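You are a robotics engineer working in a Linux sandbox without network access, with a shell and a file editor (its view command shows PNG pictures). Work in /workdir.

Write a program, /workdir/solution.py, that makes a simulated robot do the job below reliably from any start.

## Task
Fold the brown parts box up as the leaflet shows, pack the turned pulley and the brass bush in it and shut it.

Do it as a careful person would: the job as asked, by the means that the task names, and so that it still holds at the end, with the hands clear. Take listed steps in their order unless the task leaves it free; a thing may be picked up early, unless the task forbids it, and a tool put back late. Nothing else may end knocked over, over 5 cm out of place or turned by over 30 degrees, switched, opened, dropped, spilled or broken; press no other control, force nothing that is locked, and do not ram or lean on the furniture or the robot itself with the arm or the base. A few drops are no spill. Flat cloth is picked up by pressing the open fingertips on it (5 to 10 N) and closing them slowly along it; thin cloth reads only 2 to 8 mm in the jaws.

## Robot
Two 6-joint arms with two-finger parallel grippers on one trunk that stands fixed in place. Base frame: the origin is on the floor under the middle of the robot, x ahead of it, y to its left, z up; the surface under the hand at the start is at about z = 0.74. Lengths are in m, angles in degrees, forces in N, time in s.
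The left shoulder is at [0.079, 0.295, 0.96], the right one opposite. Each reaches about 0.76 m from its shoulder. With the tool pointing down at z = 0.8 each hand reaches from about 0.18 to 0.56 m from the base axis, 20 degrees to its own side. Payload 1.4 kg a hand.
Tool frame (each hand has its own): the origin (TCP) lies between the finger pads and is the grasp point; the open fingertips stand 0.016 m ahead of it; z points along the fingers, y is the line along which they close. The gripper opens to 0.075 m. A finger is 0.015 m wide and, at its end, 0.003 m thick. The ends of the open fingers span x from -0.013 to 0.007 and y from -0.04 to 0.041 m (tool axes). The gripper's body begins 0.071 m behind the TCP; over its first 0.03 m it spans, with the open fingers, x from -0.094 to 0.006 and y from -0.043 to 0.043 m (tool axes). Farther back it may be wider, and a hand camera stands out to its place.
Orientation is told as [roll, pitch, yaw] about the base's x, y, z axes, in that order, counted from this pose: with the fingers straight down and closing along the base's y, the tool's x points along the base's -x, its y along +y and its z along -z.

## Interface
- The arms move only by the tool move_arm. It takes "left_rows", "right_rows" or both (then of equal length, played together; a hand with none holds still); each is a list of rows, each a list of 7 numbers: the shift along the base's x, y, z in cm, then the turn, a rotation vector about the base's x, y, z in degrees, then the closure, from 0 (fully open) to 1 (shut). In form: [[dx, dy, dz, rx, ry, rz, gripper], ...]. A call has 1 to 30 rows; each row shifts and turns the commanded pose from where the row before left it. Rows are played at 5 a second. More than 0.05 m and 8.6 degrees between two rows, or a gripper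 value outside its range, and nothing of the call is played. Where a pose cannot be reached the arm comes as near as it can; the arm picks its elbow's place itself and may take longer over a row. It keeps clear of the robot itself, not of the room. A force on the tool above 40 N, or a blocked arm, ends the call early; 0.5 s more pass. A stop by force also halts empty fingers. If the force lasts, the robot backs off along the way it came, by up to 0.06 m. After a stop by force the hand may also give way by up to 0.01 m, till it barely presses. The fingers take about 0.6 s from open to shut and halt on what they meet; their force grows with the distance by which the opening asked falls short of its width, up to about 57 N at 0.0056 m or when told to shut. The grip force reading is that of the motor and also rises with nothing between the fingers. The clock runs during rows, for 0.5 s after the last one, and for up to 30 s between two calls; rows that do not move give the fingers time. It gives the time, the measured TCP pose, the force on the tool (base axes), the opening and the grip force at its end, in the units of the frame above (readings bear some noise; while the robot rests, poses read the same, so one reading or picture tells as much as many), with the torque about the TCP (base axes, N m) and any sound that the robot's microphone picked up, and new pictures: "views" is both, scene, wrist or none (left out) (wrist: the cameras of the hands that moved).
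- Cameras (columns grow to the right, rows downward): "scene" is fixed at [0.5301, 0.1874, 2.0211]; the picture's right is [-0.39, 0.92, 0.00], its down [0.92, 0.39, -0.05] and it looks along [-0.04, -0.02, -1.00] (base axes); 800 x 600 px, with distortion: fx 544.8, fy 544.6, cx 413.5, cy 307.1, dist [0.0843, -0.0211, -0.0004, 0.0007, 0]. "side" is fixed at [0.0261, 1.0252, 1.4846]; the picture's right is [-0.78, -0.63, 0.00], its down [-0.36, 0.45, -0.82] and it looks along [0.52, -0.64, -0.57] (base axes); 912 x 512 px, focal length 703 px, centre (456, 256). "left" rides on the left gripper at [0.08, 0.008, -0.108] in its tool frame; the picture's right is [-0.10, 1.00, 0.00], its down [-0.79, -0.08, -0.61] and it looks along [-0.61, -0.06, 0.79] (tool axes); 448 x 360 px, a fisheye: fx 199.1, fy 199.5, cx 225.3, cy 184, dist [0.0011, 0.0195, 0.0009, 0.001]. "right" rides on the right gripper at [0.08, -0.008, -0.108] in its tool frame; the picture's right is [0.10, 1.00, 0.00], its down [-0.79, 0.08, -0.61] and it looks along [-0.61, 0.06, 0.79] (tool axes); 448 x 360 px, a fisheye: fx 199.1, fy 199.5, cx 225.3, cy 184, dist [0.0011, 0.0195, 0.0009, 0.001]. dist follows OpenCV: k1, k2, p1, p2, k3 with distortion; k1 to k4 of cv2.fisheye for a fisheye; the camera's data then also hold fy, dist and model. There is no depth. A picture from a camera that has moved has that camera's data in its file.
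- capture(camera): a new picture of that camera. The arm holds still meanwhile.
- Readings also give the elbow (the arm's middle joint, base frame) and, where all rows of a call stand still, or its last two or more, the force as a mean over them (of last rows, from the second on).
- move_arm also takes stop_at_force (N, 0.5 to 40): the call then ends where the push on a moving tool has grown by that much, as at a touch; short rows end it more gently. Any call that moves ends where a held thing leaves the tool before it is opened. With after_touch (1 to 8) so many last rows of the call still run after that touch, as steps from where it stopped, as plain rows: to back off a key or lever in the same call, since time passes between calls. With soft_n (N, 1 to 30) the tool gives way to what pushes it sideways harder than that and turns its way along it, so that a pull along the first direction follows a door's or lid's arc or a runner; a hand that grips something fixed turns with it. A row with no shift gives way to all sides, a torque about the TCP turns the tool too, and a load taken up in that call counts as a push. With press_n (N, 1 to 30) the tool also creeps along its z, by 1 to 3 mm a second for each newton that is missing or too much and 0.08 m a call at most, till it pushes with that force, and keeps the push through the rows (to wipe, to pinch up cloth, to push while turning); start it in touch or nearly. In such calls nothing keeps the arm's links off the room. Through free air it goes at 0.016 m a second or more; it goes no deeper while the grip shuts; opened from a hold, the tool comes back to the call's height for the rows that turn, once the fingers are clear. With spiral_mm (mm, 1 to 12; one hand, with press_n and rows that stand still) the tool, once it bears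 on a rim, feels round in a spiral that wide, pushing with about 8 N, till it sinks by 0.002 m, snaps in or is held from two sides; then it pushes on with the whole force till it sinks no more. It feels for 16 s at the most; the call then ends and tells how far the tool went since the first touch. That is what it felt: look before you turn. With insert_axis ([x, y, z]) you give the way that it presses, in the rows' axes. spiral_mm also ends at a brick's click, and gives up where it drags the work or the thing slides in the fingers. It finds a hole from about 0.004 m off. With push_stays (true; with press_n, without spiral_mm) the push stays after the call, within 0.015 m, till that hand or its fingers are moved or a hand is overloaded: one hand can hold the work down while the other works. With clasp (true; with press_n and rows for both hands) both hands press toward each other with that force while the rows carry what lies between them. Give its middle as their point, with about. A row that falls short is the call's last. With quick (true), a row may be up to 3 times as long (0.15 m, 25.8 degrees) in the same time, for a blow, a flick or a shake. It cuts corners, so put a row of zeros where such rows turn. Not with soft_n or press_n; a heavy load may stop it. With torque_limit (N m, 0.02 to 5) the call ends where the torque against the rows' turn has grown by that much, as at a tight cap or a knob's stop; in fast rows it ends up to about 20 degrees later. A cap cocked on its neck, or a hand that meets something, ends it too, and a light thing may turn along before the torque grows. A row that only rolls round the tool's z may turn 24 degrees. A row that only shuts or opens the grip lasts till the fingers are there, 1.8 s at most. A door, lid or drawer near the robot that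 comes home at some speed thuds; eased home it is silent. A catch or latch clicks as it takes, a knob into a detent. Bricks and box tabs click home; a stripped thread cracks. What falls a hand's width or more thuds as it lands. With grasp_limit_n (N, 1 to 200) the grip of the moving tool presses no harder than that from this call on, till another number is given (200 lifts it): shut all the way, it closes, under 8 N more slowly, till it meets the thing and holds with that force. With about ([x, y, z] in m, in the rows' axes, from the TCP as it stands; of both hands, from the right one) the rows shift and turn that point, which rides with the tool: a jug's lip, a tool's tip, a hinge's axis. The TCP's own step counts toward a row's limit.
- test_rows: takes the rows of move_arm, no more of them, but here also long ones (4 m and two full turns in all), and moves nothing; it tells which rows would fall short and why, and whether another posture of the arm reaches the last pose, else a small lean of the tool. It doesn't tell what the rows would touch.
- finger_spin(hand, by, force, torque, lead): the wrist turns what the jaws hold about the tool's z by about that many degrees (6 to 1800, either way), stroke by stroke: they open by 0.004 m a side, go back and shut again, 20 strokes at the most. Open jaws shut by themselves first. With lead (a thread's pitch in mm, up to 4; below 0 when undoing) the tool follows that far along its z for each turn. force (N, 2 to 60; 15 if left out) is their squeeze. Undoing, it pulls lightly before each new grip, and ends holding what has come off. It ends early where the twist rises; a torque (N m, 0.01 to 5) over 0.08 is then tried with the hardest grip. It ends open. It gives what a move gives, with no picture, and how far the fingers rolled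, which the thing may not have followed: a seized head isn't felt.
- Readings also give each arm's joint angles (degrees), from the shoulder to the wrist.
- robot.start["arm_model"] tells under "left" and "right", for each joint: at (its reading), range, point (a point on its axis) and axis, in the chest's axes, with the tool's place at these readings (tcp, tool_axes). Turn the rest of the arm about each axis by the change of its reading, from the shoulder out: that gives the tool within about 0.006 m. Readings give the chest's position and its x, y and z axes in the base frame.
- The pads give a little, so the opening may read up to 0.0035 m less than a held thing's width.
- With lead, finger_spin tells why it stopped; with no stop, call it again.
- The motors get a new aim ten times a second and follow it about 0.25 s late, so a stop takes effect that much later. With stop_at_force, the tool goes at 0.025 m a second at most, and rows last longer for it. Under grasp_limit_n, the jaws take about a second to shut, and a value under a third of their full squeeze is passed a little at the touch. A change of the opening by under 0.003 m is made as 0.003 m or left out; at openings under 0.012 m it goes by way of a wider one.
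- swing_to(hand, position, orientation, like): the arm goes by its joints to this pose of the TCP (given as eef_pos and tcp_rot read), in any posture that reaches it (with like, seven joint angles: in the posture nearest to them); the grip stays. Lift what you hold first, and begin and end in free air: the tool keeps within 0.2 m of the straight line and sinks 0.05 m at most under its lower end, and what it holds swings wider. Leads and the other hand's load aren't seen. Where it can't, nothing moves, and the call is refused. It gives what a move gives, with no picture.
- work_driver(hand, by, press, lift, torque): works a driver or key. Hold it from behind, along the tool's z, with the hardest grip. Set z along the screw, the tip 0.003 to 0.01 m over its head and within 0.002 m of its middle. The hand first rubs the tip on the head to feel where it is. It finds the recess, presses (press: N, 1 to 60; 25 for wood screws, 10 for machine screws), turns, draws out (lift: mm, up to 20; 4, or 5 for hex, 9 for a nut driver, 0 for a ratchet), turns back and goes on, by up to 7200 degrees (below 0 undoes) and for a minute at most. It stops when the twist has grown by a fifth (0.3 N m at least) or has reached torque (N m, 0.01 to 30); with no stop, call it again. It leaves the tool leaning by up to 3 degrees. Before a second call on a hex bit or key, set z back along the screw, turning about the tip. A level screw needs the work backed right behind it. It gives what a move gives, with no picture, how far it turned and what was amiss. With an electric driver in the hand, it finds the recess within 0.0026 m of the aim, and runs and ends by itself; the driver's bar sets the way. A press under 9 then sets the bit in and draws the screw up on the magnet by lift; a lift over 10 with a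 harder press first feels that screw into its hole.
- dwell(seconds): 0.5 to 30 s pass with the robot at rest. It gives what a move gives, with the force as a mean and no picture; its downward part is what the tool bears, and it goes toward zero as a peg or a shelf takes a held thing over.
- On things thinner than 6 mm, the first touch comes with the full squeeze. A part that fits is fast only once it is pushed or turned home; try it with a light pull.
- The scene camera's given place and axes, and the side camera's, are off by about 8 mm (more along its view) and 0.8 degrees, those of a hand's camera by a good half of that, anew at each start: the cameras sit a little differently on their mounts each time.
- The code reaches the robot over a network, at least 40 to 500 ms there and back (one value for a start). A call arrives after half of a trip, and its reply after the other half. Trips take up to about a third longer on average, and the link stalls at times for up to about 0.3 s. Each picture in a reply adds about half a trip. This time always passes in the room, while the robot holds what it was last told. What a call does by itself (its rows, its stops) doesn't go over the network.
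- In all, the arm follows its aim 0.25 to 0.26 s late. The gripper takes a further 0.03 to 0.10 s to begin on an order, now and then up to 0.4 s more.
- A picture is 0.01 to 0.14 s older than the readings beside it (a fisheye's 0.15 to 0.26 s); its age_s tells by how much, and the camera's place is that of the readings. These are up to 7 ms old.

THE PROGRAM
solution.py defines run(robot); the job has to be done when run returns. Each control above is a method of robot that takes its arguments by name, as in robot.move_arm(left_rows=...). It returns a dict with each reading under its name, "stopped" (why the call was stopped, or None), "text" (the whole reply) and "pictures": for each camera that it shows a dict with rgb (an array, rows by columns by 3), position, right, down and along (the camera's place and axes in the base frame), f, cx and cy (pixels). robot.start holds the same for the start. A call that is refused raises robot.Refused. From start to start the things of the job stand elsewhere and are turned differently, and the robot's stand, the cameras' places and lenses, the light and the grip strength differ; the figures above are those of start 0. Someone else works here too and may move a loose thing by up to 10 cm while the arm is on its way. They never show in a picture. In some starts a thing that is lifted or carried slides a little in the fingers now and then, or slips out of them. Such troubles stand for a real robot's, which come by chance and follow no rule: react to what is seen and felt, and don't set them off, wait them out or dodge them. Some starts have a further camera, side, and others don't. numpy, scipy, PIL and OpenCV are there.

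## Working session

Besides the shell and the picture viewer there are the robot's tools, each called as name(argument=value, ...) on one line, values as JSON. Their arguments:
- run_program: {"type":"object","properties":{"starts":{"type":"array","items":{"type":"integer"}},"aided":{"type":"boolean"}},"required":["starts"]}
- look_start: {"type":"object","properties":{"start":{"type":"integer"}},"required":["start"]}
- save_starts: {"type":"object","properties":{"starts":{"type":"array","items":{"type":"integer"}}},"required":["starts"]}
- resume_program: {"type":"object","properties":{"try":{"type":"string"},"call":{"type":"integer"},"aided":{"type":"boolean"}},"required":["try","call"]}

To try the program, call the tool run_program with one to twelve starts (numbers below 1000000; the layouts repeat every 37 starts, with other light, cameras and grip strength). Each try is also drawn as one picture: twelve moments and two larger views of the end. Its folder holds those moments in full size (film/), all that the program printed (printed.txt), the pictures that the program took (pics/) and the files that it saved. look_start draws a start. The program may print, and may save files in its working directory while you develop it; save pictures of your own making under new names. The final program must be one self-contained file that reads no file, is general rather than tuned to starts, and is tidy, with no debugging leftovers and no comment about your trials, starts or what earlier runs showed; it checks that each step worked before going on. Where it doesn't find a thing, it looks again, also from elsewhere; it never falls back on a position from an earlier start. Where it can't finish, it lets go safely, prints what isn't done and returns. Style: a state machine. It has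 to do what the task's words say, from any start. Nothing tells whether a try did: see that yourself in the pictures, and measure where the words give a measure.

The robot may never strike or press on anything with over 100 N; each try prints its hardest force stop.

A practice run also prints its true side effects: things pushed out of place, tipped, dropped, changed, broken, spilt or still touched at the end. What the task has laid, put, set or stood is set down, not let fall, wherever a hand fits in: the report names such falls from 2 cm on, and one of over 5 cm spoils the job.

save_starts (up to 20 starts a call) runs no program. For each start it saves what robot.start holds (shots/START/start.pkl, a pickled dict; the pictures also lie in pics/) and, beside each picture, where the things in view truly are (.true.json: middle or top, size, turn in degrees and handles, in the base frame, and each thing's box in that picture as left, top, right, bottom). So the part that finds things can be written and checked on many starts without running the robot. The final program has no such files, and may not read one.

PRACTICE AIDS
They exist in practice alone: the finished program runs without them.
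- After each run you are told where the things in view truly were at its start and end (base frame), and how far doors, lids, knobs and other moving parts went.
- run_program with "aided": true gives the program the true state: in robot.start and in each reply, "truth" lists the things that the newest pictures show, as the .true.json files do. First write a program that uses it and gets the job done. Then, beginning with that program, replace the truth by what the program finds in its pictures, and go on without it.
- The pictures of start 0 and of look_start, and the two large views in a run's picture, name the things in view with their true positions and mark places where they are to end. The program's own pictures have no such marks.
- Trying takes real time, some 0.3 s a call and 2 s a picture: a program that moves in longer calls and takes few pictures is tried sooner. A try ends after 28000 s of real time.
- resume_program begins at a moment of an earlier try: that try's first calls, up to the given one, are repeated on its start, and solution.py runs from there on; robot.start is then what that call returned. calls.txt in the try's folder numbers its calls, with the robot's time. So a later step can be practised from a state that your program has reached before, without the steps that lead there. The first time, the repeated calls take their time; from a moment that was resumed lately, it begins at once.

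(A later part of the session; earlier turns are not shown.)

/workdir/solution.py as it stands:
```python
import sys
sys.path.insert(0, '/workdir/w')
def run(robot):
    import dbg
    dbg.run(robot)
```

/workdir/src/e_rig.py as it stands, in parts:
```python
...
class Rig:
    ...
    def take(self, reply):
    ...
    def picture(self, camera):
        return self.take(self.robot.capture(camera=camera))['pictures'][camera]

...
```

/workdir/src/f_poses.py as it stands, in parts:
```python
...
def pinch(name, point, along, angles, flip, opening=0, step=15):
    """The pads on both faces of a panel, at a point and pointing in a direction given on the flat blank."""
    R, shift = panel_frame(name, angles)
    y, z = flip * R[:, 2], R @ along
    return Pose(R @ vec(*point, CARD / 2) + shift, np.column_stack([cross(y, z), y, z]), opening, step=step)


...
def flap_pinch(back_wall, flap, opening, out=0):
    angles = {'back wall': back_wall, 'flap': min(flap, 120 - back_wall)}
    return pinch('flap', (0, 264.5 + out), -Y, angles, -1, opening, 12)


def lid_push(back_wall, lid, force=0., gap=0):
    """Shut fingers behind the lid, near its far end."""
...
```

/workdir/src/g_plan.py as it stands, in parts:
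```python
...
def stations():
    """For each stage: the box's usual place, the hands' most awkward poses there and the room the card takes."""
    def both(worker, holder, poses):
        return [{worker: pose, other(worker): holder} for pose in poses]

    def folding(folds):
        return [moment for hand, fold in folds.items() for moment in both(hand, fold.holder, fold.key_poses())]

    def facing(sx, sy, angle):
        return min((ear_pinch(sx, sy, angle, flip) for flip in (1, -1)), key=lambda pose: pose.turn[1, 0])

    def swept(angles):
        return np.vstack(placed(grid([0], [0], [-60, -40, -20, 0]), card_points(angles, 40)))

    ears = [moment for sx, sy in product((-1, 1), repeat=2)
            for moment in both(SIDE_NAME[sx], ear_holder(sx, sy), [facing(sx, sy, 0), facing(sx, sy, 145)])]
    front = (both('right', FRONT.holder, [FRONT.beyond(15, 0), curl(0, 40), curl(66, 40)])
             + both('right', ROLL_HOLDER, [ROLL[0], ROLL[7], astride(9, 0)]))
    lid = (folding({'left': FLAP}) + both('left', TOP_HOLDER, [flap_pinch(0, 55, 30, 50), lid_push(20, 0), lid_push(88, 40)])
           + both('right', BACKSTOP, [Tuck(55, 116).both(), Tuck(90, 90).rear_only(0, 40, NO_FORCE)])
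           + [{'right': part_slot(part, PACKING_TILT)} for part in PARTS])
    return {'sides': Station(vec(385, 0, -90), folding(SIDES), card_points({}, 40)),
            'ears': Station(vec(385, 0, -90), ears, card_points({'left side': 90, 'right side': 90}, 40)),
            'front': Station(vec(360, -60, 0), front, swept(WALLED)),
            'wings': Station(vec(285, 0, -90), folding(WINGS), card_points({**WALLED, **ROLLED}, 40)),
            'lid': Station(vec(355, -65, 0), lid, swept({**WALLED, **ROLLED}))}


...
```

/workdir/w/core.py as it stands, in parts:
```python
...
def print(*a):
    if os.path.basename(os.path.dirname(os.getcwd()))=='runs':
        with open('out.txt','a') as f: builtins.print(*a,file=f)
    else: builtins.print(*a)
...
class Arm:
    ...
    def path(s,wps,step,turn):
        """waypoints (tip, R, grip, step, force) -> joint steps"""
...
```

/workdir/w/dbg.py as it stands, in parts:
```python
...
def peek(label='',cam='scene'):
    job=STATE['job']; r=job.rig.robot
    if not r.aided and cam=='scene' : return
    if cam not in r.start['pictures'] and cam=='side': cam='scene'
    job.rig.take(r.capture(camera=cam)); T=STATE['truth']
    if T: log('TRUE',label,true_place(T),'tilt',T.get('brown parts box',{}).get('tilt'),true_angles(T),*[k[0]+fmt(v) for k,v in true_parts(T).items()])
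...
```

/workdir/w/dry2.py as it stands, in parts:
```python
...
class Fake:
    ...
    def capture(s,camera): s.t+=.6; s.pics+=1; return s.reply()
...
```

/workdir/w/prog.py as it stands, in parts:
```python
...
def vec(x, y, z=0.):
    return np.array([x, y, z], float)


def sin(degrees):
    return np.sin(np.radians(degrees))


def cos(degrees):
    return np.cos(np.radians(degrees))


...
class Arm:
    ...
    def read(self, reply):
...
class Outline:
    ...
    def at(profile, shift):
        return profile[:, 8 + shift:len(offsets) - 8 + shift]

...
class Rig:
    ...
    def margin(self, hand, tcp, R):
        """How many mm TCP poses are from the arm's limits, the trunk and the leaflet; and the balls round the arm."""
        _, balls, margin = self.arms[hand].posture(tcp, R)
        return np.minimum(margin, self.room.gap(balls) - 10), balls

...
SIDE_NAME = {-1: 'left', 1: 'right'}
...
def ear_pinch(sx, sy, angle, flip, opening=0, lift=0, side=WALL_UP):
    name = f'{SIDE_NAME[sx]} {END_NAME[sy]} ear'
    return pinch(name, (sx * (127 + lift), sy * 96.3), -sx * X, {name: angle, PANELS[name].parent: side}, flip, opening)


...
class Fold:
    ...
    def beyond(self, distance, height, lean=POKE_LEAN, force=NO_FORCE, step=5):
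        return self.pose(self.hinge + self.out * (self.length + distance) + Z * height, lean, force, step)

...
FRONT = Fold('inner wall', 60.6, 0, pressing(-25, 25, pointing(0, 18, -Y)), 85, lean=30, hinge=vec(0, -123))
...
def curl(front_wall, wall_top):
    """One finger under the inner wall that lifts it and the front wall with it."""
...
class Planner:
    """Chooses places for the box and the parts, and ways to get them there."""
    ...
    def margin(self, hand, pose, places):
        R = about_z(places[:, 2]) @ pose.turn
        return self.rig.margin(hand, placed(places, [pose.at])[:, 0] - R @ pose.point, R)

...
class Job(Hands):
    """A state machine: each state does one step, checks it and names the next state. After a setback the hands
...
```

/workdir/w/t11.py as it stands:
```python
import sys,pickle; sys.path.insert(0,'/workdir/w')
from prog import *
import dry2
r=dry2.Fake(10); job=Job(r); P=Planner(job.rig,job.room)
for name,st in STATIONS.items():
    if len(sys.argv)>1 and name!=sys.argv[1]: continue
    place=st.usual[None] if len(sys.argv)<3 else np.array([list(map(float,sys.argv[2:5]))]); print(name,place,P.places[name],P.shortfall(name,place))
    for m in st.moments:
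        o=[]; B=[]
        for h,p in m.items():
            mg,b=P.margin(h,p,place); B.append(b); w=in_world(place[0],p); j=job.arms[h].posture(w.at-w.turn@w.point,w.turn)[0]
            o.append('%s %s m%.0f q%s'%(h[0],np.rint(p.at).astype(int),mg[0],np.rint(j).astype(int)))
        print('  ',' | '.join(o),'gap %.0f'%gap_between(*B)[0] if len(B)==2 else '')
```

```bash
cd /workdir && pkill -f dry2.py; python - <<'EOF'
def sub(p,a,b):
    s=open(p).read(); assert a in s,(p,a); open(p,'w').write(s.replace(a,b))
sub('src/f_poses.py',"return pinch('flap', (0, 264.5 + out), -Y, angles, -1, opening, 12)","along = vec(sin(15), -cos(15))\n    return pinch('flap', (vec(0, 263) - out * along)[:2], along, angles, -1, opening, 12)")
sub('src/e_rig.py',"return self.take(self.robot.capture(camera=camera))['pictures'][camera]","return self.robot.capture(camera=camera)['pictures'][camera]")
sub('w/dbg.py',"job.rig.take(r.capture(camera=cam)); T=","r.capture(camera=cam); T=")
sub('src/g_plan.py',"[flap_pinch(0, 55, 30, 50), lid_push(20, 0), lid_push(88, 40)]","[flap_pinch(55, 55, 0), lid_push(20, 0), lid_push(88, 40)]")
EOF
cat > w/ed.py <<'EOF'
def sub(p,a,b,n=1):
    import glob
    p=glob.glob('/workdir/src/'+p+'_*.py')[0] if len(p)==1 else p
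    s=open(p).read(); assert s.count(a)>=1,('MISSING',p,a[:60]); assert n==0 or s.count(a)==n,('COUNT',s.count(a),a[:60]); open(p,'w').write(s.replace(a,b))
def cut(p,a,b,new):
    """replace from the start of a up to (not including) b"""
    import glob
    p=glob.glob('/workdir/src/'+p+'_*.py')[0] if len(p)==1 else p
    s=open(p).read(); assert s.count(a)==1,('COUNT',s.count(a),a[:60]); i=s.index(a); j=s.index(b,i+1) if b else len(s); open(p,'w').write(s[:i]+new+s[j:])
EOF
cat > w/o <<'EOF'
#!/bin/bash
# w/o [n runs] [grep -E pattern]
cd /workdir; for d in $(ls -d runs/* | tail -${1:-1}); do echo "== $d"; grep -E "${2:-.}" $d/out.txt | cut -c1-${W:-200}; done; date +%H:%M
EOF
./build; python w/dry2.py 10 v
```

```text
survey 0 0 (999, '')
calibrate 21 11 (166, ['run:1570'])
clear 62 29 (68, ['run:1570'])
place 107 53 (68, ['find:1490', 'pick:1514', 'clear:1657'])
push_blank [375.   9. -97.]
sides 188 89 (120, ['place:1666', 'enter:1581', 'run:1570'])
ears 306 133 (33, ['run:1570'])
front_wall 547 213 (11, ['run:1570'])
carry_box [360. -60.  -0.]
roll 630 246 (25, ['front_wall:1700', 'enter:1581', 'run:1570'])
wings 699 284 (41, ['enter:1581', 'run:1570'])
carry_box [285.   0. -90.]
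flap 840 338 (42, ['wings:1758', 'enter:1581', 'run:1570'])
carry_box [355. -65.   0.]
back_wall 918 370 (23, ['enter:1581', 'run:1570'])
pack 978 391 (111, ['enter:1581', 'run:1570'])
shut 1055 433 (191, ['pack:1815', 'enter:1581', 'run:1570'])
check 1126 461 (14, ['enter:1581', 'run:1570'])
The box is folded, packed and shut.
10 [ 341.   69. -101.] {'push_blank': 1, 'carry_box': 3} t1134 n465 p85 cpu11 (141, ['look_at_lid:1769', 'check:1868', 'enter:1581']) set p [ 420. -370.] set b [ 540. -350.] set p [315. -62.] set b [381. -62.]
{'sides': (array([385.,   0., -90.]), array([0.])), 'ears': (array([385.,   0., -90.]), array([0.])), 'front': (array([360., -60.,   0.]), array([0.])), 'wings': (array([285.,   0., -90.]), array([0.])), 'lid': (array([355., -65.,   0.]), array([0.]))}
```

run_program(starts=[10], aided=true)

```text
start 10: the program ran to its end; ended at 189 s after 90 calls; force stops 0; side effects: none; picture: runs/062_start10/film.png
truly, at the start (base frame, m): brown parts box middle [0.341, 0.069, 0.741], turned -101.0 degrees; turned pulley middle [0.417, -0.137, 0.748], turned 157.0 degrees; brown parts box inside top [0.343, 0.068, 0.743], turned -101.0 degrees; brass bush middle [0.46, -0.23, 0.749], turned 157.0 degrees; brown parts box right back ear middle [0.405, -0.066, 0.741], turned to 0.0 degrees (shut 90.0, open 0.0); brown parts box right side middle [0.319, -0.05, 0.741], turned to -0.0 degrees (shut 90.0, open 0.0); brown parts box front wall middle [0.252, 0.085, 0.741], turned to -0.0 degrees (shut 90.0, open 0.0); brown parts box left side middle [0.364, 0.187, 0.741], turned to -0.0 degrees (shut 90.0, open 0.0); brown parts box wall top middle [0.22, 0.091, 0.741], turned to -0.0 degrees (shut 90.0, open 0.0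); brown parts box left front ear middle [0.277, 0.203, 0.741], turned to -0.0 degrees (shut 90.0, open 0.0); brown parts box right lid wing middle [0.498, -0.07, 0.741], turned to 0.0 degrees (shut 90.0, open 0.0); brown parts box right front ear middle [0.233, -0.034, 0.741], turned to -0.0 degrees (shut 90.0, open 0.0); brown parts box back wall middle [0.431, 0.052, 0.741], turned to -0.0 degrees (shut 90.0, open 0.0); brown parts box inner wall middle [0.189, 0.097, 0.741], turned to -0.0 degrees (shut 90.0, open 0.0); brown parts box left back ear middle [0.45, 0.171, 0.741], turned to 0.0 degrees (shut 90.0, open 0.0); brown parts box lid middle [0.515, 0.036, 0.741], turned to -0.0 degrees (shut 90.0, open 0.0)
truly, at the end (base frame, m): brown parts box middle [0.366, 0.024, 0.742], turned -96.0 degrees; turned pulley middle [0.41, -0.371, 0.748], turned 41.0 degrees; brown parts box inside top [0.368, 0.024, 0.743], turned -96.0 degrees; brass bush middle [0.53, -0.354, 0.749], turned 139.0 degrees; brown parts box right side middle [0.353, -0.096, 0.742], turned to 0.0 degrees (shut 90.0, open 0.0); brown parts box back wall middle [0.457, 0.014, 0.742], turned to 0.0 degrees (shut 90.0, open 0.0); brown parts box front wall middle [0.276, 0.034, 0.742], turned to -0.0 degrees (shut 90.0, open 0.0); brown parts box right back ear middle [0.44, -0.106, 0.742], turned to 0.0 degrees (shut 90.0, open 0.0); brown parts box right front ear middle [0.266, -0.086, 0.742], turned to 0.1 degrees (shut 90.0, open 0.0); brown parts box wall top middle [0.244, 0.038, 0.742], turned to 0.0 degrees (shut 90.0, open 0.0); brown parts box inner wall middle [0.212, 0.041, 0.742], turned to 0.0 degrees (shut 90.0, open 0.0); brown parts box left side middle [0.38, 0.144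, 0.742], turned to -0.0 degrees (shut 90.0, open 0.0); brown parts box lid middle [0.542, 0.004, 0.742], turned to -0.0 degrees (shut 90.0, open 0.0); brown parts box left back ear middle [0.467, 0.134, 0.742], turned to 0.0 degrees (shut 90.0, open 0.0); brown parts box left front ear middle [0.293, 0.153, 0.742], turned to 0.5 degrees (shut 90.0, open 0.0); brown parts box right lid wing middle [0.532, -0.103, 0.742], turned to 0.0 degrees (shut 90.0, open 0.0)
truly, parts that move: brown parts box right back ear turns from 90 (shut) to 0 (open) degrees: 0 at the start, 0 to 0 on the way, 0 at the end; brown parts box right side turns from 90 (shut) to 0 (open) degrees: -0 at the start, -0 to -0 on the way, 0 at the end; brown parts box front wall turns from 90 (shut) to 0 (open) degrees: -0 at the start, -0 to -0 on the way, -0 at the end; brown parts box left side turns from 90 (shut) to 0 (open) degrees: -0 at the start, -0 to -0 on the way, -0 at the end; brown parts box wall top turns from 90 (shut) to 0 (open) degrees: -0 at the start, -0 to -0 on the way, 0 at the end; brown parts box left front ear turns from 90 (shut) to 0 (open) degrees: -0 at the start, -0 to 0.5 on the way, 0.5 at the end; brown parts box right lid wing turns from 90 (shut) to 0 (open) degrees: 0 at the start, 0 to 0 on the way, 0 at the end; brown parts box right front ear turns from 90 (shut) to 0 (open) degrees: -0 at the start, -0 to 0.1 on the way, 0.1 at the end
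The box is folded, packed and shut.
```

```bash
cd /workdir && w/o
```

```text
== runs/062_start10
   0    0.0 ===== survey
  11   17.6 locate v1 r OK L m195 c0.01 [352.0 65.3 -102.1] mv [12.0 5.3 -2.1] err [11.0 -3.7 -1.7] 0.3s
  11   17.6 locate v2 l OK L m204 c0.03 [345.4 68.3 -101.2] mv [-6.5 3.1 1.0] err [4.4 -0.7 -0.6] 0.3s
  11   17.6 locate v3 r OK L m154 c0.01 [347.3 72.0 -100.6] mv [1.8 3.6 0.6] err [6.3 3.0 -0.2] 0.3s
  11   17.6 locate v4 l OK L m181 c0.02 [343.4 72.5 -100.0] mv [-3.9 0.5 0.6] err [2.4 3.5 0.6] 0.3s
  11   17.6 locate v5 r OK L m202 c0.01 [343.5 72.5 -99.9] mv [0.1 0.0 0.1] err [2.5 3.5 0.6] 0.3s
  11   17.6 locate v6 l OK L m215 c0.03 [343.3 72.2 -100.0] mv [-0.2 -0.4 -0.0] err [2.3 3.2 0.6] 0.3s
  11   17.6 ===== calibrate
  11   17.6 study_blank ((0,0,130,0,0,0),(-40,40,90,-15,50,15),(-40,-40,70,20,70,-15),(30,0,60,25,-20,25))
  14   32.8  locate v7 l OK L m164 c0.01 [343.3 72.2 -99.9] mv [-0.1 0.1 0.0] err [2.3 3.2 0.6] 0.4s
  16   36.8  locate v8 l OK L m140 c0.01 [343.5 71.8 -100.0] mv [0.3 -0.4 -0.1] err [2.5 2.8 0.5] 0.4s
  18   40.5  locate v9 l OK L m177 c0.01 [343.7 71.9 -100.0] mv [0.2 0.1 -0.0] err [2.7 2.9 0.5] 0.5s
  20   47.3  locate v10 l OK L m131 c0.01 [343.6 71.6 -100.0] mv [-0.2 -0.3 0.0] err [2.6 2.6 0.6] 0.5s
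  23   53.9  locate v11 r OK L m207 c0.01 [343.7 71.7 -100.0] mv [0.1 0.1 0.0] err [2.7 2.7 0.6] 0.4s
  25   57.6  locate v12 r OK L m156 c0.01 [343.6 71.9 -100.0] mv [-0.1 0.2 -0.0] err [2.6 2.9 0.5] 0.4s
  27   61.0  locate v13 r OK L m144 c0.01 [344.0 72.3 -99.9] mv [0.4 0.4 0.1] err [3.0 3.3 0.6] 0.3s
  29   66.0  locate v14 r OK L m152 c0.00 [343.8 72.2 -100.0] mv [-0.2 -0.1 -0.0] err [2.8 3.2 0.6] 0.4s
  29   66.0 ===== clear
  29   66.0 spot v15 pulley none 0.01 [466.8 -117.6] err [49.8 19.4]
  29   66.0 spot v16 pulley OK 0.65 [422.5 -131.8] err [5.5 5.2]
  29   66.0 spot v17 bush none 0.00 [256.4 87.6] err [-203.6 317.6]
  29   66.0 spot v18 bush OK 0.48 [465.6 -223.8] err [5.6 6.2]
  29   66.0 pick pulley (5,15,25,35)
  29   66.0  find pulley
  32   75.4   spot v19 pulley OK 0.64 [421.9 -132.5] err [4.9 4.5]
  34   79.5  spot v20 pulley OK 0.40 [422.2 -133.3] err [5.2 3.7]
  36   83.9 set_down pulley [421.9 -132.5 4.0] [420.0 -370.0 4.0] 30
  41   93.7 pick bush (5,15,25,35)
  41   93.7  find bush
  44   97.2   spot v21 bush OK 0.43 [465.8 -225.3] err [5.8 4.7]
  46   99.8  spot v22 bush OK 0.46 [465.2 -226.2] err [5.2 3.8]
  48  104.2 set_down bush [465.8 -225.3 4.0] [540.0 -350.0 4.0] 30
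  53  111.9 ===== place
  54  114.8 look left
  56  117.6  locate v23 l OK  m167 c0.02 [344.5 73.4 -99.8] mv [0.7 1.2 0.2] err [3.5 4.4 0.8] | T  0.4s
  56  117.6 bring_to sides
  56  117.6  push_blank [385.0 0.0 -90.0]
  59  122.9   locate v24 l OK L m143 c0.01 [345.2 72.8 -99.8] mv [0.7 -0.6 -0.0] err [4.2 3.8 0.8] 0.5s
  61  129.9   look left
  63  133.2    locate v25 l OK  m181 c0.01 [368.9 27.0 -95.7] mv [-10.8 13.3 -0.4] err [2.9 3.0 0.7] | T  0.4s
  63  133.2 study_blank ((-40,40,90,-15,50,15),(-40,-40,70,20,70,-15),(30,0,60,25,-20,25),(0,50,60,-10,-70,-25),(-60,-40,60,15,-50,0),(0,0,60,30,0,-25))
  66  137.9  locate v26 l OK L m142 c0.01 [370.3 29.2 -95.6] mv [1.3 2.2 0.1] err [4.3 5.2 0.8] 0.4s
  68  141.9  locate v27 l OK L m175 c0.01 [370.2 28.7 -95.6] mv [-0.0 -0.5 -0.0] err [4.2 4.7 0.8] 0.4s
  70  147.1  locate v28 l OK L m139 c0.01 [369.7 28.4 -95.7] mv [-0.6 -0.3 -0.1] err [3.7 4.4 0.7] 0.5s
  72  152.5  locate v29 l OK L m184 c0.01 [369.9 28.2 -95.7] mv [0.2 -0.3 -0.0] err [3.9 4.2 0.7] 0.5s
  74  155.9  locate v30 l OK L m149 c0.01 [369.9 28.2 -95.6] mv [-0.0 0.1 0.0] err [3.9 4.2 0.8] 0.5s
  76  160.3  locate v31 l OK L m189 c0.01 [369.9 28.2 -95.6] mv [0.0 -0.0 0.0] err [3.9 4.2 0.8] 0.5s
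  79  166.6  locate v32 r OK L m140 c0.01 [370.1 27.7 -95.6] mv [0.2 -0.5 -0.0] err [4.1 3.7 0.8] 0.4s
  81  170.3  locate v33 r OK L m141 c0.01 [370.1 27.8 -95.6] mv [0.0 0.1 0.0] err [4.1 3.8 0.8] 0.4s
  83  175.5  locate v34 r OK L m144 c0.00 [369.9 27.7 -95.6] mv [-0.2 -0.1 -0.0] err [3.9 3.7 0.8] 0.4s
  85  180.9  locate v35 r OK L m166 c0.01 [369.9 27.6 -95.7] mv [-0.0 -0.1 -0.0] err [3.9 3.6 0.8] 0.4s
  87  184.1  locate v36 r OK L m137 c0.01 [369.8 27.5 -95.7] mv [-0.1 -0.1 -0.0] err [3.8 3.5 0.7] 0.4s
  89  188.5  locate v37 r OK L m197 c0.01 [369.8 27.5 -95.7] mv [0.0 0.0 -0.0] err [3.8 3.5 0.7] 0.3s
  89  188.5 ===== sides
  90  188.5 TRUE stop [366.0 24.0 -96.4] tilt 0  p[410.0 -371.0 8.0] b[530.0 -354.0 9.0]
  90  188.5 END setbacks {} real 123 s cpu 28 s
10:02
```

```bash
cd /workdir && cat > w/cfg.py <<'EOF'
TRACE='approach hold push_blank carry_box poke fold_over turn_ear find pick set_down back_off raise_back_wall tuck'.split()
PEEK='poke turn_ear'.split()
GO=()
MAXSET=1
RESUME='/workdir/runs/062_start10/s_sides_89.pkl'
EOF
tail -3 runs/062_start10/calls.txt
```

```text
88 188.5 s move_arm
89 188.6 s capture
90 189.2 s capture
```

resume_program(try="062_start10", call=89, aided=true)

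```text
start 10: the program ran to its end; ended at 660 s after 191 calls; force stops 0; side effects: pk box is still touched; pk box right back ear is still touched; picture: runs/063_start10/film.png
truly, at the start (base frame, m): brown parts box middle [0.341, 0.069, 0.741], turned -101.0 degrees; turned pulley middle [0.417, -0.137, 0.748], turned 157.0 degrees; brown parts box inside top [0.343, 0.068, 0.743], turned -101.0 degrees; brass bush middle [0.46, -0.23, 0.749], turned 157.0 degrees; brown parts box right back ear middle [0.405, -0.066, 0.741], turned to 0.0 degrees (shut 90.0, open 0.0); brown parts box right side middle [0.319, -0.05, 0.741], turned to -0.0 degrees (shut 90.0, open 0.0); brown parts box front wall middle [0.252, 0.085, 0.741], turned to -0.0 degrees (shut 90.0, open 0.0); brown parts box left side middle [0.364, 0.187, 0.741], turned to -0.0 degrees (shut 90.0, open 0.0); brown parts box wall top middle [0.22, 0.091, 0.741], turned to -0.0 degrees (shut 90.0, open 0.0); brown parts box left front ear middle [0.277, 0.203, 0.741], turned to -0.0 degrees (shut 90.0, open 0.0); brown parts box right lid wing middle [0.498, -0.07, 0.741], turned to 0.0 degrees (shut 90.0, open 0.0); brown parts box right front ear middle [0.233, -0.034, 0.741], turned to -0.0 degrees (shut 90.0, open 0.0); brown parts box back wall middle [0.431, 0.052, 0.741], turned to -0.0 degrees (shut 90.0, open 0.0); brown parts box inner wall middle [0.189, 0.097, 0.741], turned to -0.0 degrees (shut 90.0, open 0.0); brown parts box left back ear middle [0.45, 0.171, 0.741], turned to 0.0 degrees (shut 90.0, open 0.0); brown parts box lid middle [0.515, 0.036, 0.741], turned to -0.0 degrees (shut 90.0, open 0.0)
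truly, at the end (base frame, m): brown parts box middle [0.357, -0.06, 0.741], turned -2.0 degrees; turned pulley middle [0.41, -0.371, 0.748], turned 41.0 degrees; brown parts box inside top [0.357, -0.058, 0.743], turned -2.0 degrees; brass bush middle [0.53, -0.354, 0.749], turned 139.0 degrees; brown parts box left back ear middle [0.295, 0.006, 0.772], turned to 78.8 degrees (shut 90.0, open 0.0); brown parts box back wall middle [0.36, 0.031, 0.741], turned to 0.1 degrees (shut 90.0, open 0.0); brown parts box left side middle [0.264, -0.057, 0.771], turned to 86.9 degrees (shut 90.0, open 0.0); brown parts box right back ear middle [0.426, -0.003, 0.775], turned to 87.6 degrees (shut 90.0, open 0.0); brown parts box left front ear middle [0.291, -0.12, 0.772], turned to 81.8 degrees (shut 90.0, open 0.0); brown parts box front wall middle [0.354, -0.151, 0.742], turned to -0.0 degrees (shut 90.0, open 0.0); brown parts box right side middle [0.453, -0.063, 0.77], turned to 81.0 degrees (shut 90.0, open 0.0); brown parts box lid middle [0.362, 0.116, 0.742], turned to -0.1 degrees (shut 90.0, open 0.0); brown parts box wall top middle [0.353, -0.182, 0.744], turned to 44.1 degrees (shut 90.0, open 0.0); brown parts box right front ear middle [0.433, -0.144, 0.773], turned to 36.5 degrees (shut 90.0, open 0.0); brown parts box inner wall middle [0.352, -0.205, 0.766], turned to 0.2 degrees (shut 90.0, open 0.0); brown parts box left lid wing middle [0.255, 0.122, 0.742], turned to 0.4 degrees (shut 90.0, open 0.0)
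truly, parts that move: brown parts box right back ear turns from 90 (shut) to 0 (open) degrees: 0 at the start, -44.7 to 148.2 on the way, 87.6 at the end; brown parts box right side turns from 90 (shut) to 0 (open) degrees: -0 at the start, -0 to 151.2 on the way, 81 at the end; brown parts box front wall turns from 90 (shut) to 0 (open) degrees: -0 at the start, -0.2 to 8.8 on the way, -0 at the end; brown parts box left side turns from 90 (shut) to 0 (open) degrees: -0 at the start, -0 to 147.5 on the way, 86.9 at the end; brown parts box wall top turns from 90 (shut) to 0 (open) degrees: -0 at the start, -0 to 76.5 on the way, 44.1 at the end; brown parts box left front ear turns from 90 (shut) to 0 (open) degrees: -0 at the start, -29.7 to 139.6 on the way, 81.8 at the end; brown parts box right lid wing turns from 90 (shut) to 0 (open) degrees: 0 at the start, 0 to 0.5 on the way, 0.4 at the end; brown parts box right front ear turns from 90 (shut) to 0 (open) degrees: -0 at the start, -44.8 to 64.6 on the way, 36.5 at the end
front_wall: the front wall is still flat
The box is folded, packed and shut.
```

```bash
cd /workdir && w/o
```

```text
== runs/063_start10
  89  188.6 ===== sides
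  89  188.6 fold_over left left side
  90  190.1  hold right [52.0 0.0 3.0]
  90  190.1   approach right [52.0 0.0 3.0] 100
  92  193.3    locate v1 r OK  m168 c0.01 [370.0 28.8 -95.5] mv [0.2 1.3 0.2] err [4.0 4.8 0.9] | T  0.4s
  93  197.2  approach left [-159.7 0.0 0.0]
  95  199.5   locate v2 l OK  m172 c0.02 [370.0 27.1 -95.7] mv [-0.0 -1.7 -0.2] err [4.0 3.1 0.7] | T  0.3s
  95  199.5  poke left left side
 103  215.7   TRUE poke [366.0 24.0 -96.3] tilt 0 ls9 p[410.0 -371.0 8.0] b[530.0 -354.0 9.0]
 112  245.3  locate v3 l OK  m164 c0.02 [370.8 27.5 -95.5] mv [0.8 0.4 0.2] err [4.8 3.5 0.8] | ls85 | T ls87 lfe-14 lbe-14 0.3s
 112  245.3 fold_over right right side
 113  246.8  hold left [-52.0 0.0 3.0]
 113  246.8   approach left [-52.0 0.0 3.0] 100
 115  249.2    locate v4 l OK  m134 c0.02 [369.0 27.0 -95.6] mv [-1.8 -0.5 -0.0] err [3.0 3.0 0.8] | T ls87 lfe-14 lbe-14 0.4s
 116  253.2  approach right [159.7 0.0 0.0]
 118  255.6   locate v5 r OK  m153 c0.02 [369.8 28.2 -95.7] mv [0.7 1.1 -0.1] err [3.8 4.2 0.6] | T ls87 lfe-14 lbe-14 0.3s
 118  255.6  poke right right side
 126  271.8   TRUE poke [366.0 24.0 -96.3] tilt 0 ls87 rs9 lfe-14 lbe-14 p[410.0 -371.0 8.0] b[530.0 -354.0 9.0]
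 135  302.5  locate v6 r OK  m170 c0.01 [370.5 27.0 -95.5] mv [0.7 -1.1 0.2] err [4.5 3.0 0.8] | rs90 | T ls87 rs89 lfe-14 rfe-21 lbe-14 rbe-21 0.5s
 135  302.5 ===== ears
 135  302.5 turn_ear 1 -1
 136  305.8  hold left [-70.0 100.0 3.0]
 136  305.8   approach left [-70.0 100.0 3.0] 100
 138  309.6    locate v7 l OK  m193 c0.02 [370.2 27.4 -95.5] mv [-0.3 0.3 0.0] err [4.2 3.4 0.8] | T ls87 rs89 lfe-14 lbe-14 rbe-21 0.4s
 139  313.5  approach right [105.7 -94.0 36.5] 75
 141  316.4   locate v8 r OK  m94 c0.01 [370.3 29.7 -95.4] mv [0.1 2.4 0.1] err [4.3 5.7 0.9] | T ls85 rs89 rfe-21 lbe-14 rbe-21 0.4s
 148  337.4  approach right [72.1 -90.2 37.7] 75
 150  338.9   locate v9 r OK  m128 c0.01 [371.0 29.4 -95.8] mv [0.7 -0.3 -0.4] err [5.0 5.4 0.6] | T ls85 rs89 rfe34 lbe-14 rbe-21 0.4s
 160  364.7  TRUE turn_ear [366.0 25.0 -96.5] tilt 0 ls84 rs89 lfe-14 rfe36 lbe-14 rbe-21 p[410.0 -371.0 8.0] b[530.0 -354.0 9.0]
 160  364.7 carry_box [385.0 0.0 -90.0]
 161  368.6  approach left [-91.5 0.0 38.0] 80
 163  371.1   locate v10 l OK  m129 c0.01 [368.9 28.4 -95.8] mv [-2.1 -1.1 0.0] err [2.9 3.4 0.7] | T ls84 rs89 lfe-14 rfe36 lbe-14 rbe-21 0.4s
 170  383.1  locate v11 l OK  m167 c0.01 [384.2 0.1 -90.7] mv [-0.8 0.1 -0.7] err [2.2 3.1 0.7] | T ls87 rs89 lfe-14 rfe36 lbe-14 rbe-21 0.4s
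 170  383.1 turn_ear 1 1
 171  384.6  hold left [-70.0 -100.0 3.0]
 171  384.6   approach left [-70.0 -100.0 3.0] 100
 173  387.7    locate v12 l OK  m183 c0.02 [385.4 -1.4 -90.9] mv [1.2 -1.5 -0.3] err [3.4 1.6 0.4] | T ls87 rs89 lfe-14 rfe36 lbe-14 rbe-21 0.4s
 174  391.6  approach right [105.7 94.0 36.5] 75
 176  395.2   locate v13 r OK  m117 c0.01 [384.4 -0.5 -90.4] mv [-1.1 0.9 0.6] err [2.4 2.5 1.0] | T ls85 rs89 lfe-14 rfe36 lbe-14 rbe-21 0.5s
 186  426.9  TRUE turn_ear [382.0 -3.0 -91.5] tilt 0 ls85 rs90 lfe-14 rfe36 lbe-14 rbe88 p[410.0 -371.0 8.0] b[530.0 -354.0 9.0]
 186  426.9 turn_ear -1 -1
 187  428.0  hold right [70.0 100.0 3.0]
 187  428.0   approach right [70.0 100.0 3.0] 100
 189  429.9    locate v14 r OK  m218 c0.01 [385.0 -0.6 -90.6] mv [0.6 -0.1 -0.3] err [3.0 2.4 0.9] | T ls85 rs90 lfe-14 rfe36 lbe-14 rbe88 0.4s
 190  433.8  approach left [-105.7 -94.0 36.5] 75
 192  436.6   locate v15 l OK  m83 c0.01 [386.3 0.1 -90.6] mv [1.3 0.7 0.0] err [4.3 3.1 0.9] | T ls85 rs90 lfe-14 lbe-14 rbe88 0.4s
 199  457.9  approach left [-65.6 -84.9 37.9] 75
 202  465.6   locate v16 l OK  m105 c0.01 [386.5 0.3 -90.3] mv [0.2 0.2 0.3] err [4.5 3.3 0.9] | T ls88 rs90 lfe46 rfe36 rbe88 0.5s
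 212  493.1  TRUE turn_ear [381.0 -4.0 -91.1] tilt 0 ls88 rs90 lfe83 rfe36 lbe-14 rbe88 p[410.0 -371.0 8.0] b[530.0 -354.0 9.0]
 212  493.1 turn_ear -1 1
 213  497.6  hold right [70.0 -100.0 3.0]
 213  497.6   approach right [70.0 -100.0 3.0] 100
 215  502.1    locate v17 r OK  m207 c0.01 [384.3 1.6 -90.2] mv [-2.2 1.2 0.1] err [3.3 5.6 0.9] | T ls88 rs90 lfe83 rfe36 lbe-14 rbe88 0.5s
 216  506.1  approach left [-105.7 94.0 36.5] 75
 218  509.6   locate v18 l OK  m113 c0.00 [386.5 -0.6 -90.2] mv [2.2 -2.2 -0.0] err [4.5 2.4 0.9] | T ls88 rs92 lfe83 rfe49 lbe-14 rbe88 0.5s
 228  540.6  TRUE turn_ear [383.0 -3.0 -91.0] tilt 0 ls88 rs90 lfe82 rfe37 lbe88 rbe88 p[410.0 -371.0 8.0] b[530.0 -354.0 9.0]
 228  540.6 ===== front_wall
 228  540.6 carry_box [360.0 -60.0 0.0]
 229  545.5  approach right [91.5 0.0 38.0] 80
 231  548.0   locate v19 r OK  m137 c0.01 [387.7 0.5 -90.5] mv [1.2 1.1 -0.4] err [4.7 3.5 0.5] | T ls88 rs90 lfe82 rfe37 lbe88 rbe88 0.3s
 238  562.8  locate v20 r OK  m148 c0.00 [360.5 -56.8 -0.9] mv [0.5 3.2 -0.9] err [3.5 3.2 1.0] | T ls88 rs90 lfe82 rfe36 lbe87 rbe88 0.4s
 239  566.0 hold left [-25.0 25.0 3.0]
 239  566.0  approach left [-25.0 25.0 3.0] 100
 241  569.8   locate v21 l OK  m172 c0.01 [360.0 -57.5 -1.2] mv [-0.5 -0.7 -0.3] err [3.0 2.5 0.7] | T ls88 rs90 lfe82 rfe36 lbe87 rbe88 0.4s
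 242  573.8 approach right [0.0 -193.6 0.0]
 244  575.8  locate v22 r OK  m145 c0.01 [361.7 -55.9 -1.0] mv [1.7 1.6 0.1] err [4.7 4.1 0.9] | T ls88 rs90 lfe82 rfe36 lbe82 rbe88 0.4s
 244  575.8 poke right inner wall 85 4
 252  596.0  TRUE poke [357.0 -60.0 -1.8] tilt 0 ls88 rs82 lfe82 rfe36 lbe82 rbe88 wt41 p[410.0 -371.0 8.0] b[530.0 -354.0 9.0]
 254  598.5 locate v23 r OK  m100 c0.01 [360.9 -56.9 -0.9] mv [-0.7 -0.9 0.1] err [3.9 3.1 0.9] | wt42 | T ls88 rs82 lfe82 rfe36 lbe82 rbe88 wt41 0.5s
 261  618.3 locate v24 r OK  m105 c0.01 [361.3 -56.9 -1.0] mv [0.4 -0.1 -0.1] err [4.3 3.1 0.8] | wt43 | T ls88 rs82 lfe82 rfe36 lbe82 rbe88 wt44 0.5s
 261  618.3 SETBACK the front wall is still flat @ enter:1581 front_wall:1713
 262  618.3 TRUE setback [357.0 -60.0 -1.8] tilt 0 ls88 rs82 lfe82 rfe36 lbe82 rbe88 wt44 p[410.0 -371.0 8.0] b[530.0 -354.0 9.0]
 262  618.3 back_off
 268  631.2 ===== front_wall
 269  632.1 hold left [-25.0 25.0 3.0]
 269  632.1  approach left [-25.0 25.0 3.0] 100
 271  635.9   locate v25 l OK  m157 c0.01 [360.4 -57.6 -1.1] mv [-0.9 -0.7 -0.1] err [3.4 2.4 0.7] | T ls87 rs82 lfe82 rfe36 lbe79 rbe88 wt44 0.4s
 279  658.5 locate v26 r OK  m107 c0.01 [361.1 -57.1 -1.0] mv [0.7 0.5 0.1] err [4.1 2.9 0.8] | wt43 | T ls87 rs81 lfe82 rfe36 lbe79 rbe88 wt44 0.6s
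 279  658.5 SETBACK the front wall is still flat @ enter:1581 front_wall:1713
 280  658.5 TRUE setback [357.0 -60.0 -1.8] tilt 0 ls87 rs81 lfe82 rfe36 lbe79 rbe88 wt44 p[410.0 -371.0 8.0] b[530.0 -354.0 9.0]
 280  658.5 END setbacks {'front_wall': 1} real 309 s cpu 16 s
10:09
```

```bash
cd /workdir && cat > w/t12.py <<'EOF'
import sys,pickle; sys.path.insert(0,'/workdir/w')
from prog import *
import dry2
r=dry2.Fake(10); job=Job(r); P=Planner(job.rig,job.room)
A=np.arange(-20,151,10)
for place in (370,27,-95),(385,0,-90),(410,0,-90),(435,0,-90),(400,0,-70):
  print(place,A)
  for sx,sy in product((1,),(-1,1)):
    for flip in 1,-1:
        print(' ',sx,sy,'%2d'%flip,' '.join('%4.0f'%P.margin(SIDE_NAME[sx],ear_pinch(sx,sy,a,flip),np.array([place],float))[0][0] for a in A))
EOF
python w/t12.py; grep -n "def ear" -A32 w/ops.py | cut -c1-260; grep -n "ear" runs/035_start10/solution.py | cut -c1-250
```

```text
(370, 27, -95) [-20 -10   0  10  20  30  40  50  60  70  80  90 100 110 120 130 140 150]
  1 -1  1   18   17   18   20   25   34   46   53   23   -7  -37  -67  -97 -128 -158 -188 -165 -135
  1 -1 -1  -81  -45  -10   -4   -6   -3    3   13   27   44   63   70   78   86   97   94   88   83
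  1 1  1   60   50   42   36   31   29   29   30   34   40   47   56   67   78   91  101   71   40
  1 1 -1  -20  -50  -80 -111 -141 -171 -182 -152 -122  -92  -61  -31   -1   29   59   89  107  106
(385, 0, -90) [-20 -10   0  10  20  30  40  50  60  70  80  90 100 110 120 130 140 150]
  1 -1  1   37   33   32   34   39   47   59   75   59   29   -1  -31  -62  -92 -122 -153 -183 -171
  1 -1 -1 -125  -87  -51  -16   18   18   22   31   43   58   76   91   97  105  115  118  113  108
  1 1  1   41   33   26   22   19   19   20   24   29   37   45   56   68   80   94   73   42   11
  1 1 -1  -48  -78 -108 -139 -169 -185 -155 -124  -94  -64  -34   -4   27   57   87   97   96   96
(410, 0, -90) [-20 -10   0  10  20  30  40  50  60  70  80  90 100 110 120 130 140 150]
  1 -1  1   59   54   53   55   61   70   83   96   66   36    6  -24  -54  -85 -115 -145 -176 -178
  1 -1 -1 -136  -98  -61  -26    8   40   47   56   68   83  101  116  116  109  103   99   97   97
  1 1  1   18   10    4   -1   -3   -3   -1    2    8   16   25   36   48   61   74   67   36    4
  1 1 -1  -52  -82 -113 -143 -173 -181 -150 -120  -90  -60  -29    1   31   61   76   75   74   74
(435, 0, -90) [-20 -10   0  10  20  30  40  50  60  70  80  90 100 110 120 130 140 150]
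  1 -1  1   83   77   76   78   84   93  106  103   73   43   13  -18  -48  -78 -108 -139 -169 -185
  1 -1 -1 -145 -107  -71  -36   -2   31   62   81   93  108  118  107   98   90   83   79   76   76
  1 1  1   -6  -13  -19  -23  -25  -25  -23  -19  -13   -5    4   15   27   40   54   61   30   -1
  1 1 -1  -56  -87 -117 -147 -177 -177 -146 -116  -86  -56  -25    5   35   54   53   53   52   51
(400, 0, -70) [-20 -10   0  10  20  30  40  50  60  70  80  90 100 110 120 130 140 150]
  1 -1  1  107   94   85   80   78   80   86   96  109  109   79   49   19  -11  -42  -72 -102 -132
  1 -1 -1 -155 -191 -152 -115  -78  -42   -8   25   56   82   94  109  124  114  104   95   89   84
  1 1  1  -26  -30  -33  -34  -32  -29  -23  -16   -7    4   16   28   42   56   39    8  -25  -58
  1 1 -1 -108 -138 -168 -186 -155 -125  -95  -65  -35   -4   26   46   45   45   44   43   43   42
51:def ear(g,h,sx,sy,top=142,secs=8,r=38,side=88,now=0):
52-    a=g.arm[h]; n='lr'[sx>0]+'fb'[sy>0]+'e'; a.point=TIP
53-    def at(t,sign,w,lift=0,s=side):
54-        P,R=grasp(g,n,(sx*(127+lift),sy*(58.3+r)),(-sx,0),{n:t,n[0]+'s':s},sign); return P,R,1-w/75.2
55-    for stage in range(2):
56-        best=None
57-        for sign in (1,-1):
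58-            j=[roll6(g,h,*at(t,sign,0)[:2]) for t in range(int(now),top+1,2)]
59-            ok=np.cumprod(np.abs(j)<108).sum()
60-            if best is None or ok>best[0]: best=(ok,sign)
61-        sign=best[1]; end=min(top,now+2*best[0]); P,R,gr=at(now,sign,40,50,88)
62-        g.go(h,turn_to(g,h,P,R,gr)+[wp(g,*at(now,sign,40,0,88),15)],turn=8); g.go(h,[wp(g,*at(now,sign,0,0,88))]); g.show(h,'pinch')
63-        g.go(h,[wp(g,*at(t,sign,0),15) for t in np.linspace(now,end,int((end-now)/7)+2)],rest=1); g.show(h,'ear %.1f side %.1f'%(A(g).get(n,0),A(g)[n[0]+'s']))
64-        g.took(g.r.dwell(seconds=secs if end==top else 5)); t=A(g).get(n,0); now=.65*(end-12)
65-        g.go(h,[wp(g,*at(t,sign,0),15) for t in np.linspace(end,now,int((end-now)/7)+2)]+[wp(g,*at(now,sign,0,0,92))]); g.go(h,[wp(g,*at(now,sign,25,0,90))]); g.go(h,[wp(g,*at(now,sign,25,50,90))]); g.ang('ear from %.1f'%t)
66-        if end==top: break
67-SPH=np.array([[-.002,0,.008,.006],[-.037,.01,-.043,.005],[-.037,-.01,-.043,.005],[.006,.066,-.072,.006],[.006,-.066,-.072,.006],[-.087,.056,-.066,.01],[-.087,-.056,-.066,.01],[-.048,.043,-.09,.007],[-.048,-.043,-.09,.007],[-.045,0,-.155,.032],[.093,0,-.126,
68-RAD=np.r_[SPH[:,3],.035,.05,.025,.025,.025]
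69-def balls(a,q):
70-    p,R,_,P=a.chain(q); f=P[3]-P[2]; e=(P[4]-P[3])/.084; y=np.cross(f,Z); n=np.cross(e,y/np.linalg.norm(y))
71-    return np.vstack([p+SPH[:,:3]@R.T,P[4]+.01*e-.026*n,P[3]+.009*e,P[3]-.15*f,P[3]-.3*f,P[3]-.5*f])
72-def clear(g,Q):
73-    B={h:balls(g.arm[h],Q.get(h,g.arm[h].aim)) for h in SIDES}
74-    d=(np.linalg.norm(B['left'][:,None]-B['right'],axis=2)-RAD[:,None]-RAD).min()
75-    return d,min((np.hypot(np.maximum(C[:,0]-.158,0),np.maximum(C[:,2]-.889,0))-RAD).min() for C in B.values())
76-_play=Rig.play
77-def play(s,paths,*a,**k):
78-    n=max(len(p) for p in paths.values()); c=np.array([clear(s,{h:p[min(i,len(p)-1)][0] for h,p in paths.items()}) for i in range(n)]).min(0)
79-    if c.min()<.012: print('!! clearance',c*1e3)
80-    r=_play(s,paths,*a,**k)
81-    if 'out of reach' in r['text']: raise RuntimeError('short')
82-    return r
83-Rig.play=play
13:            ear(g,h,sx,sy,now=A(g)['lr'[sx>0]+'fb'[sy>0]+'e'],top=148 if sy>0 else 140); tru(g); home(g,h); home(g,o)
14:    g.save('earsA')
16:    carry(g,'right','ls',(-127,0),(1,0),{'ls':91},[(.36,-.06,0)]); home(g,'right'); g.ang(); g.save('ears')
```

```bash
cd /workdir && grep -n "def curl" -A14 w/ops.py | cut -c1-280; grep -n "curl" runs/03[6-9]_start10/solution.py | cut -c1-300; grep -A12 -m1 "curl" runs/037_start10/out.txt | cut -c1-200;  python - <<'EOF'
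import sys,pickle; sys.path.insert(0,'/workdir/w')
from prog import *
for a in (0, 10, 20, 30, 40, 50, 60, 66):
    p=curl(a,42); print(a,p.at.round(1),p.force.round(1),p.point, p.turn[:,2].round(2))
print(FRONT.beyond(20,20,30).at,FRONT.beyond(11,3,30).at)
EOF
```

```text
161:def curl(g,h='right'):
162-    assert A(g)['wt']>3 or 'Dry' in str(g.r)
163-    a=g.arm[h]; lean=30; u=np.array([0,-1.,0]); R=orient(g,h,u,lean,g.W(0,-184,0)); a.point=pad(R,g,u,.5); B=A(g)
164-    W=[wp(g,(0,-200,20),R,.5,12),wp(g,(0,-195,3),R,.5,8)]; f=u*np.sin(D(lean))+Z*np.cos(D(lean))
165-    for t in (0,10,20,30,40,50,60,66):
166-        ang=dict(fw=t,wt=B['wt']+min(t,20)*.45,iw=B['iw']+min(t,20)*.4); E=on('iw',(0,-183.6,0),ang); ab=sum(ang.values())
167-        d=dirn('iw',u,ang); P=E-20*(f if ab<90-lean else d); P[2]=max(P[2],3); W.append(wp(g,P,R,.5,8,dirn('iw',Z,ang)*1.5*(t>0)))
168-    g.go(h,W); g.took(g.r.dwell(seconds=3)); g.ang('curl')
169-    p=g.toB(a.tip(a.aim)[0]); g.go(h,[wp(g,p+(0,-80,5),R,.5,15)]); g.ang()
170-def liftchain(g,h,top=55):
171-    a=g.arm[h]; a.point=TIP; f=A(g)['lf']
172-    def at(b,w,back=0):
173-        ang=dict(bw=b,lf=min(f,120-b)); P,R=grasp(g,'lf',(0,232.5+32+back),(0,-1),ang,1)
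174-        if abs(roll6(g,h,P,R))>100: P,R=grasp(g,'lf',(0,232.5+32+back),(0,-1),ang,-1)
175-        return P,R,1-w/75.2
runs/036_start10/solution.py:6:    poke(g,h,(0,-123),(0,-1),60.6,'iw',top=60); g.save('poked'); curl(g); g.save('curl')
runs/037_start10/solution.py:6:    poke(g,h,(0,-123),(0,-1),60.6,'iw',top=85,grow=4); g.save('poked'); curl(g); g.save('curl')
curl box [0.357, -0.066, 0.741] -1.0 0 {'fw': 43, 'iw': 8, 'lbe': 83, 'lfe': 83, 'ls': 87, 'rbe': 85, 'rfe': 83, 'rlw': 1, 'rs': 87, 'wt': 79}
 box [0.357, -0.066, 0.741] -1.0 0 {'fw': 20, 'iw': 1, 'lbe': 83, 'lfe': 82, 'ls': 87, 'rbe': 85, 'rfe': 83, 'rlw': 1, 'rs': 87, 'wt': 45}
SAVED curl 515.1
hold l t 527.4 tip [-27.8 102.7   0.6] err [-2.8  2.7 -2.4] felt [  0.2   0.8 -15. ] F [ 0.7  0.8 19.4] op 0.0
 box [0.357, -0.066, 0.741] -1.0 0 {'fw': 20, 'iw': 1, 'lbe': 83, 'lfe': 82, 'ls': 87, 'rbe': 85, 'rfe': 83, 'rlw': 1, 'rs': 87, 'wt': 45}
45 0 r t 531.9 tip [   8.4 -160.9   54.1] err [-1.6 -1.7 -2. ] felt [-0.1  0.7  0.7] F [ 1.3 -0.8 -1.1] op 60.2
 box [0.357, -0.066, 0.741] -1.0 0 {'fw': 23, 'iw': 1, 'lbe': 83, 'lfe': 82, 'ls': 87, 'rbe': 85, 'rfe': 83, 'rlw': 1, 'rs': 87, 'wt': 47}
60 10 r t 533.8 tip [   9.1 -133.7   75.8] err [-0.9 -1.   0.5] felt [ 0.1  1.7 -0.2] F [ 0.1 -2.  -1.7] op 59.9
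 box [0.357, -0.066, 0.746] -1.0 4 {'bw': 4, 'fw': 32, 'iw': 3, 'lbe': 83, 'lfe': 82, 'ls': 87, 'rbe': 85, 'rfe': 83, 'rlw': 1, 'rs': 87, 'wt': 57}
72 25 r t 535.6 tip [  10.7 -103.4   84.1] err [ 0.7 -0.   0.6] felt [-0.1  2.6 -1.1] F [ 0.1 -2.2 -0.8] op 59.9
 box [0.357, -0.066, 0.747] -1.0 6 {'bw': 6, 'fw': 41, 'iw': 6, 'lbe': 83, 'lfe': 82, 'ls': 86, 'rbe': 85, 'rfe': 83, 'rlw': 1, 'rs': 87, 'wt': 70}
78 45 r t 537.3 tip [ 10.6 -76.6  82.2] err [0.6 1.7 0.7] felt [-0.2  2.5 -2.3] F [-1.4 -2.2 -0.1] op 54.9
 box [0.357, -0.066, 0.747] -1.0 6 {'bw': 6, 'fw': 54, 'iw': 7, 'lbe': 83, 'lfe': 84, 'ls': 85, 'rbe': 85, 'rfe': 84, 'rlw': 1, 'rs': 86, 'wt': 76}
0 [   0.  -157.5   26.6] [0. 0. 0.] [ -2.  -18.8  16. ] [ 0.    0.5  -0.87]
10 [   0.  -141.5   49.2] [0.  1.3 0.7] [ -2.  -18.8  16. ] [ 0.    0.5  -0.87]
20 [   0.  -126.2   64.2] [0.  1.5 0.3] [ -2.  -18.8  16. ] [ 0.    0.5  -0.87]
30 [   0.  -114.4   74.5] [0.  1.5 0. ] [ -2.  -18.8  16. ] [ 0.    0.5  -0.87]
40 [   0.  -100.9   82.5] [ 0.   1.5 -0.3] [ -2.  -18.8  16. ] [ 0.    0.5  -0.87]
50 [  0.  -86.2  88.2] [ 0.   1.4 -0.5] [ -2.  -18.8  16. ] [ 0.    0.5  -0.87]
60 [  0.  -70.8  91.1] [ 0.   1.3 -0.7] [ -2.  -18.8  16. ] [ 0.    0.5  -0.87]
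66 [  0.  -61.4  91.6] [ 0.   1.2 -0.9] [ -2.  -18.8  16. ] [ 0.    0.5  -0.87]
[   0.  -203.6   20. ] [   0.  -194.6    3. ]
```

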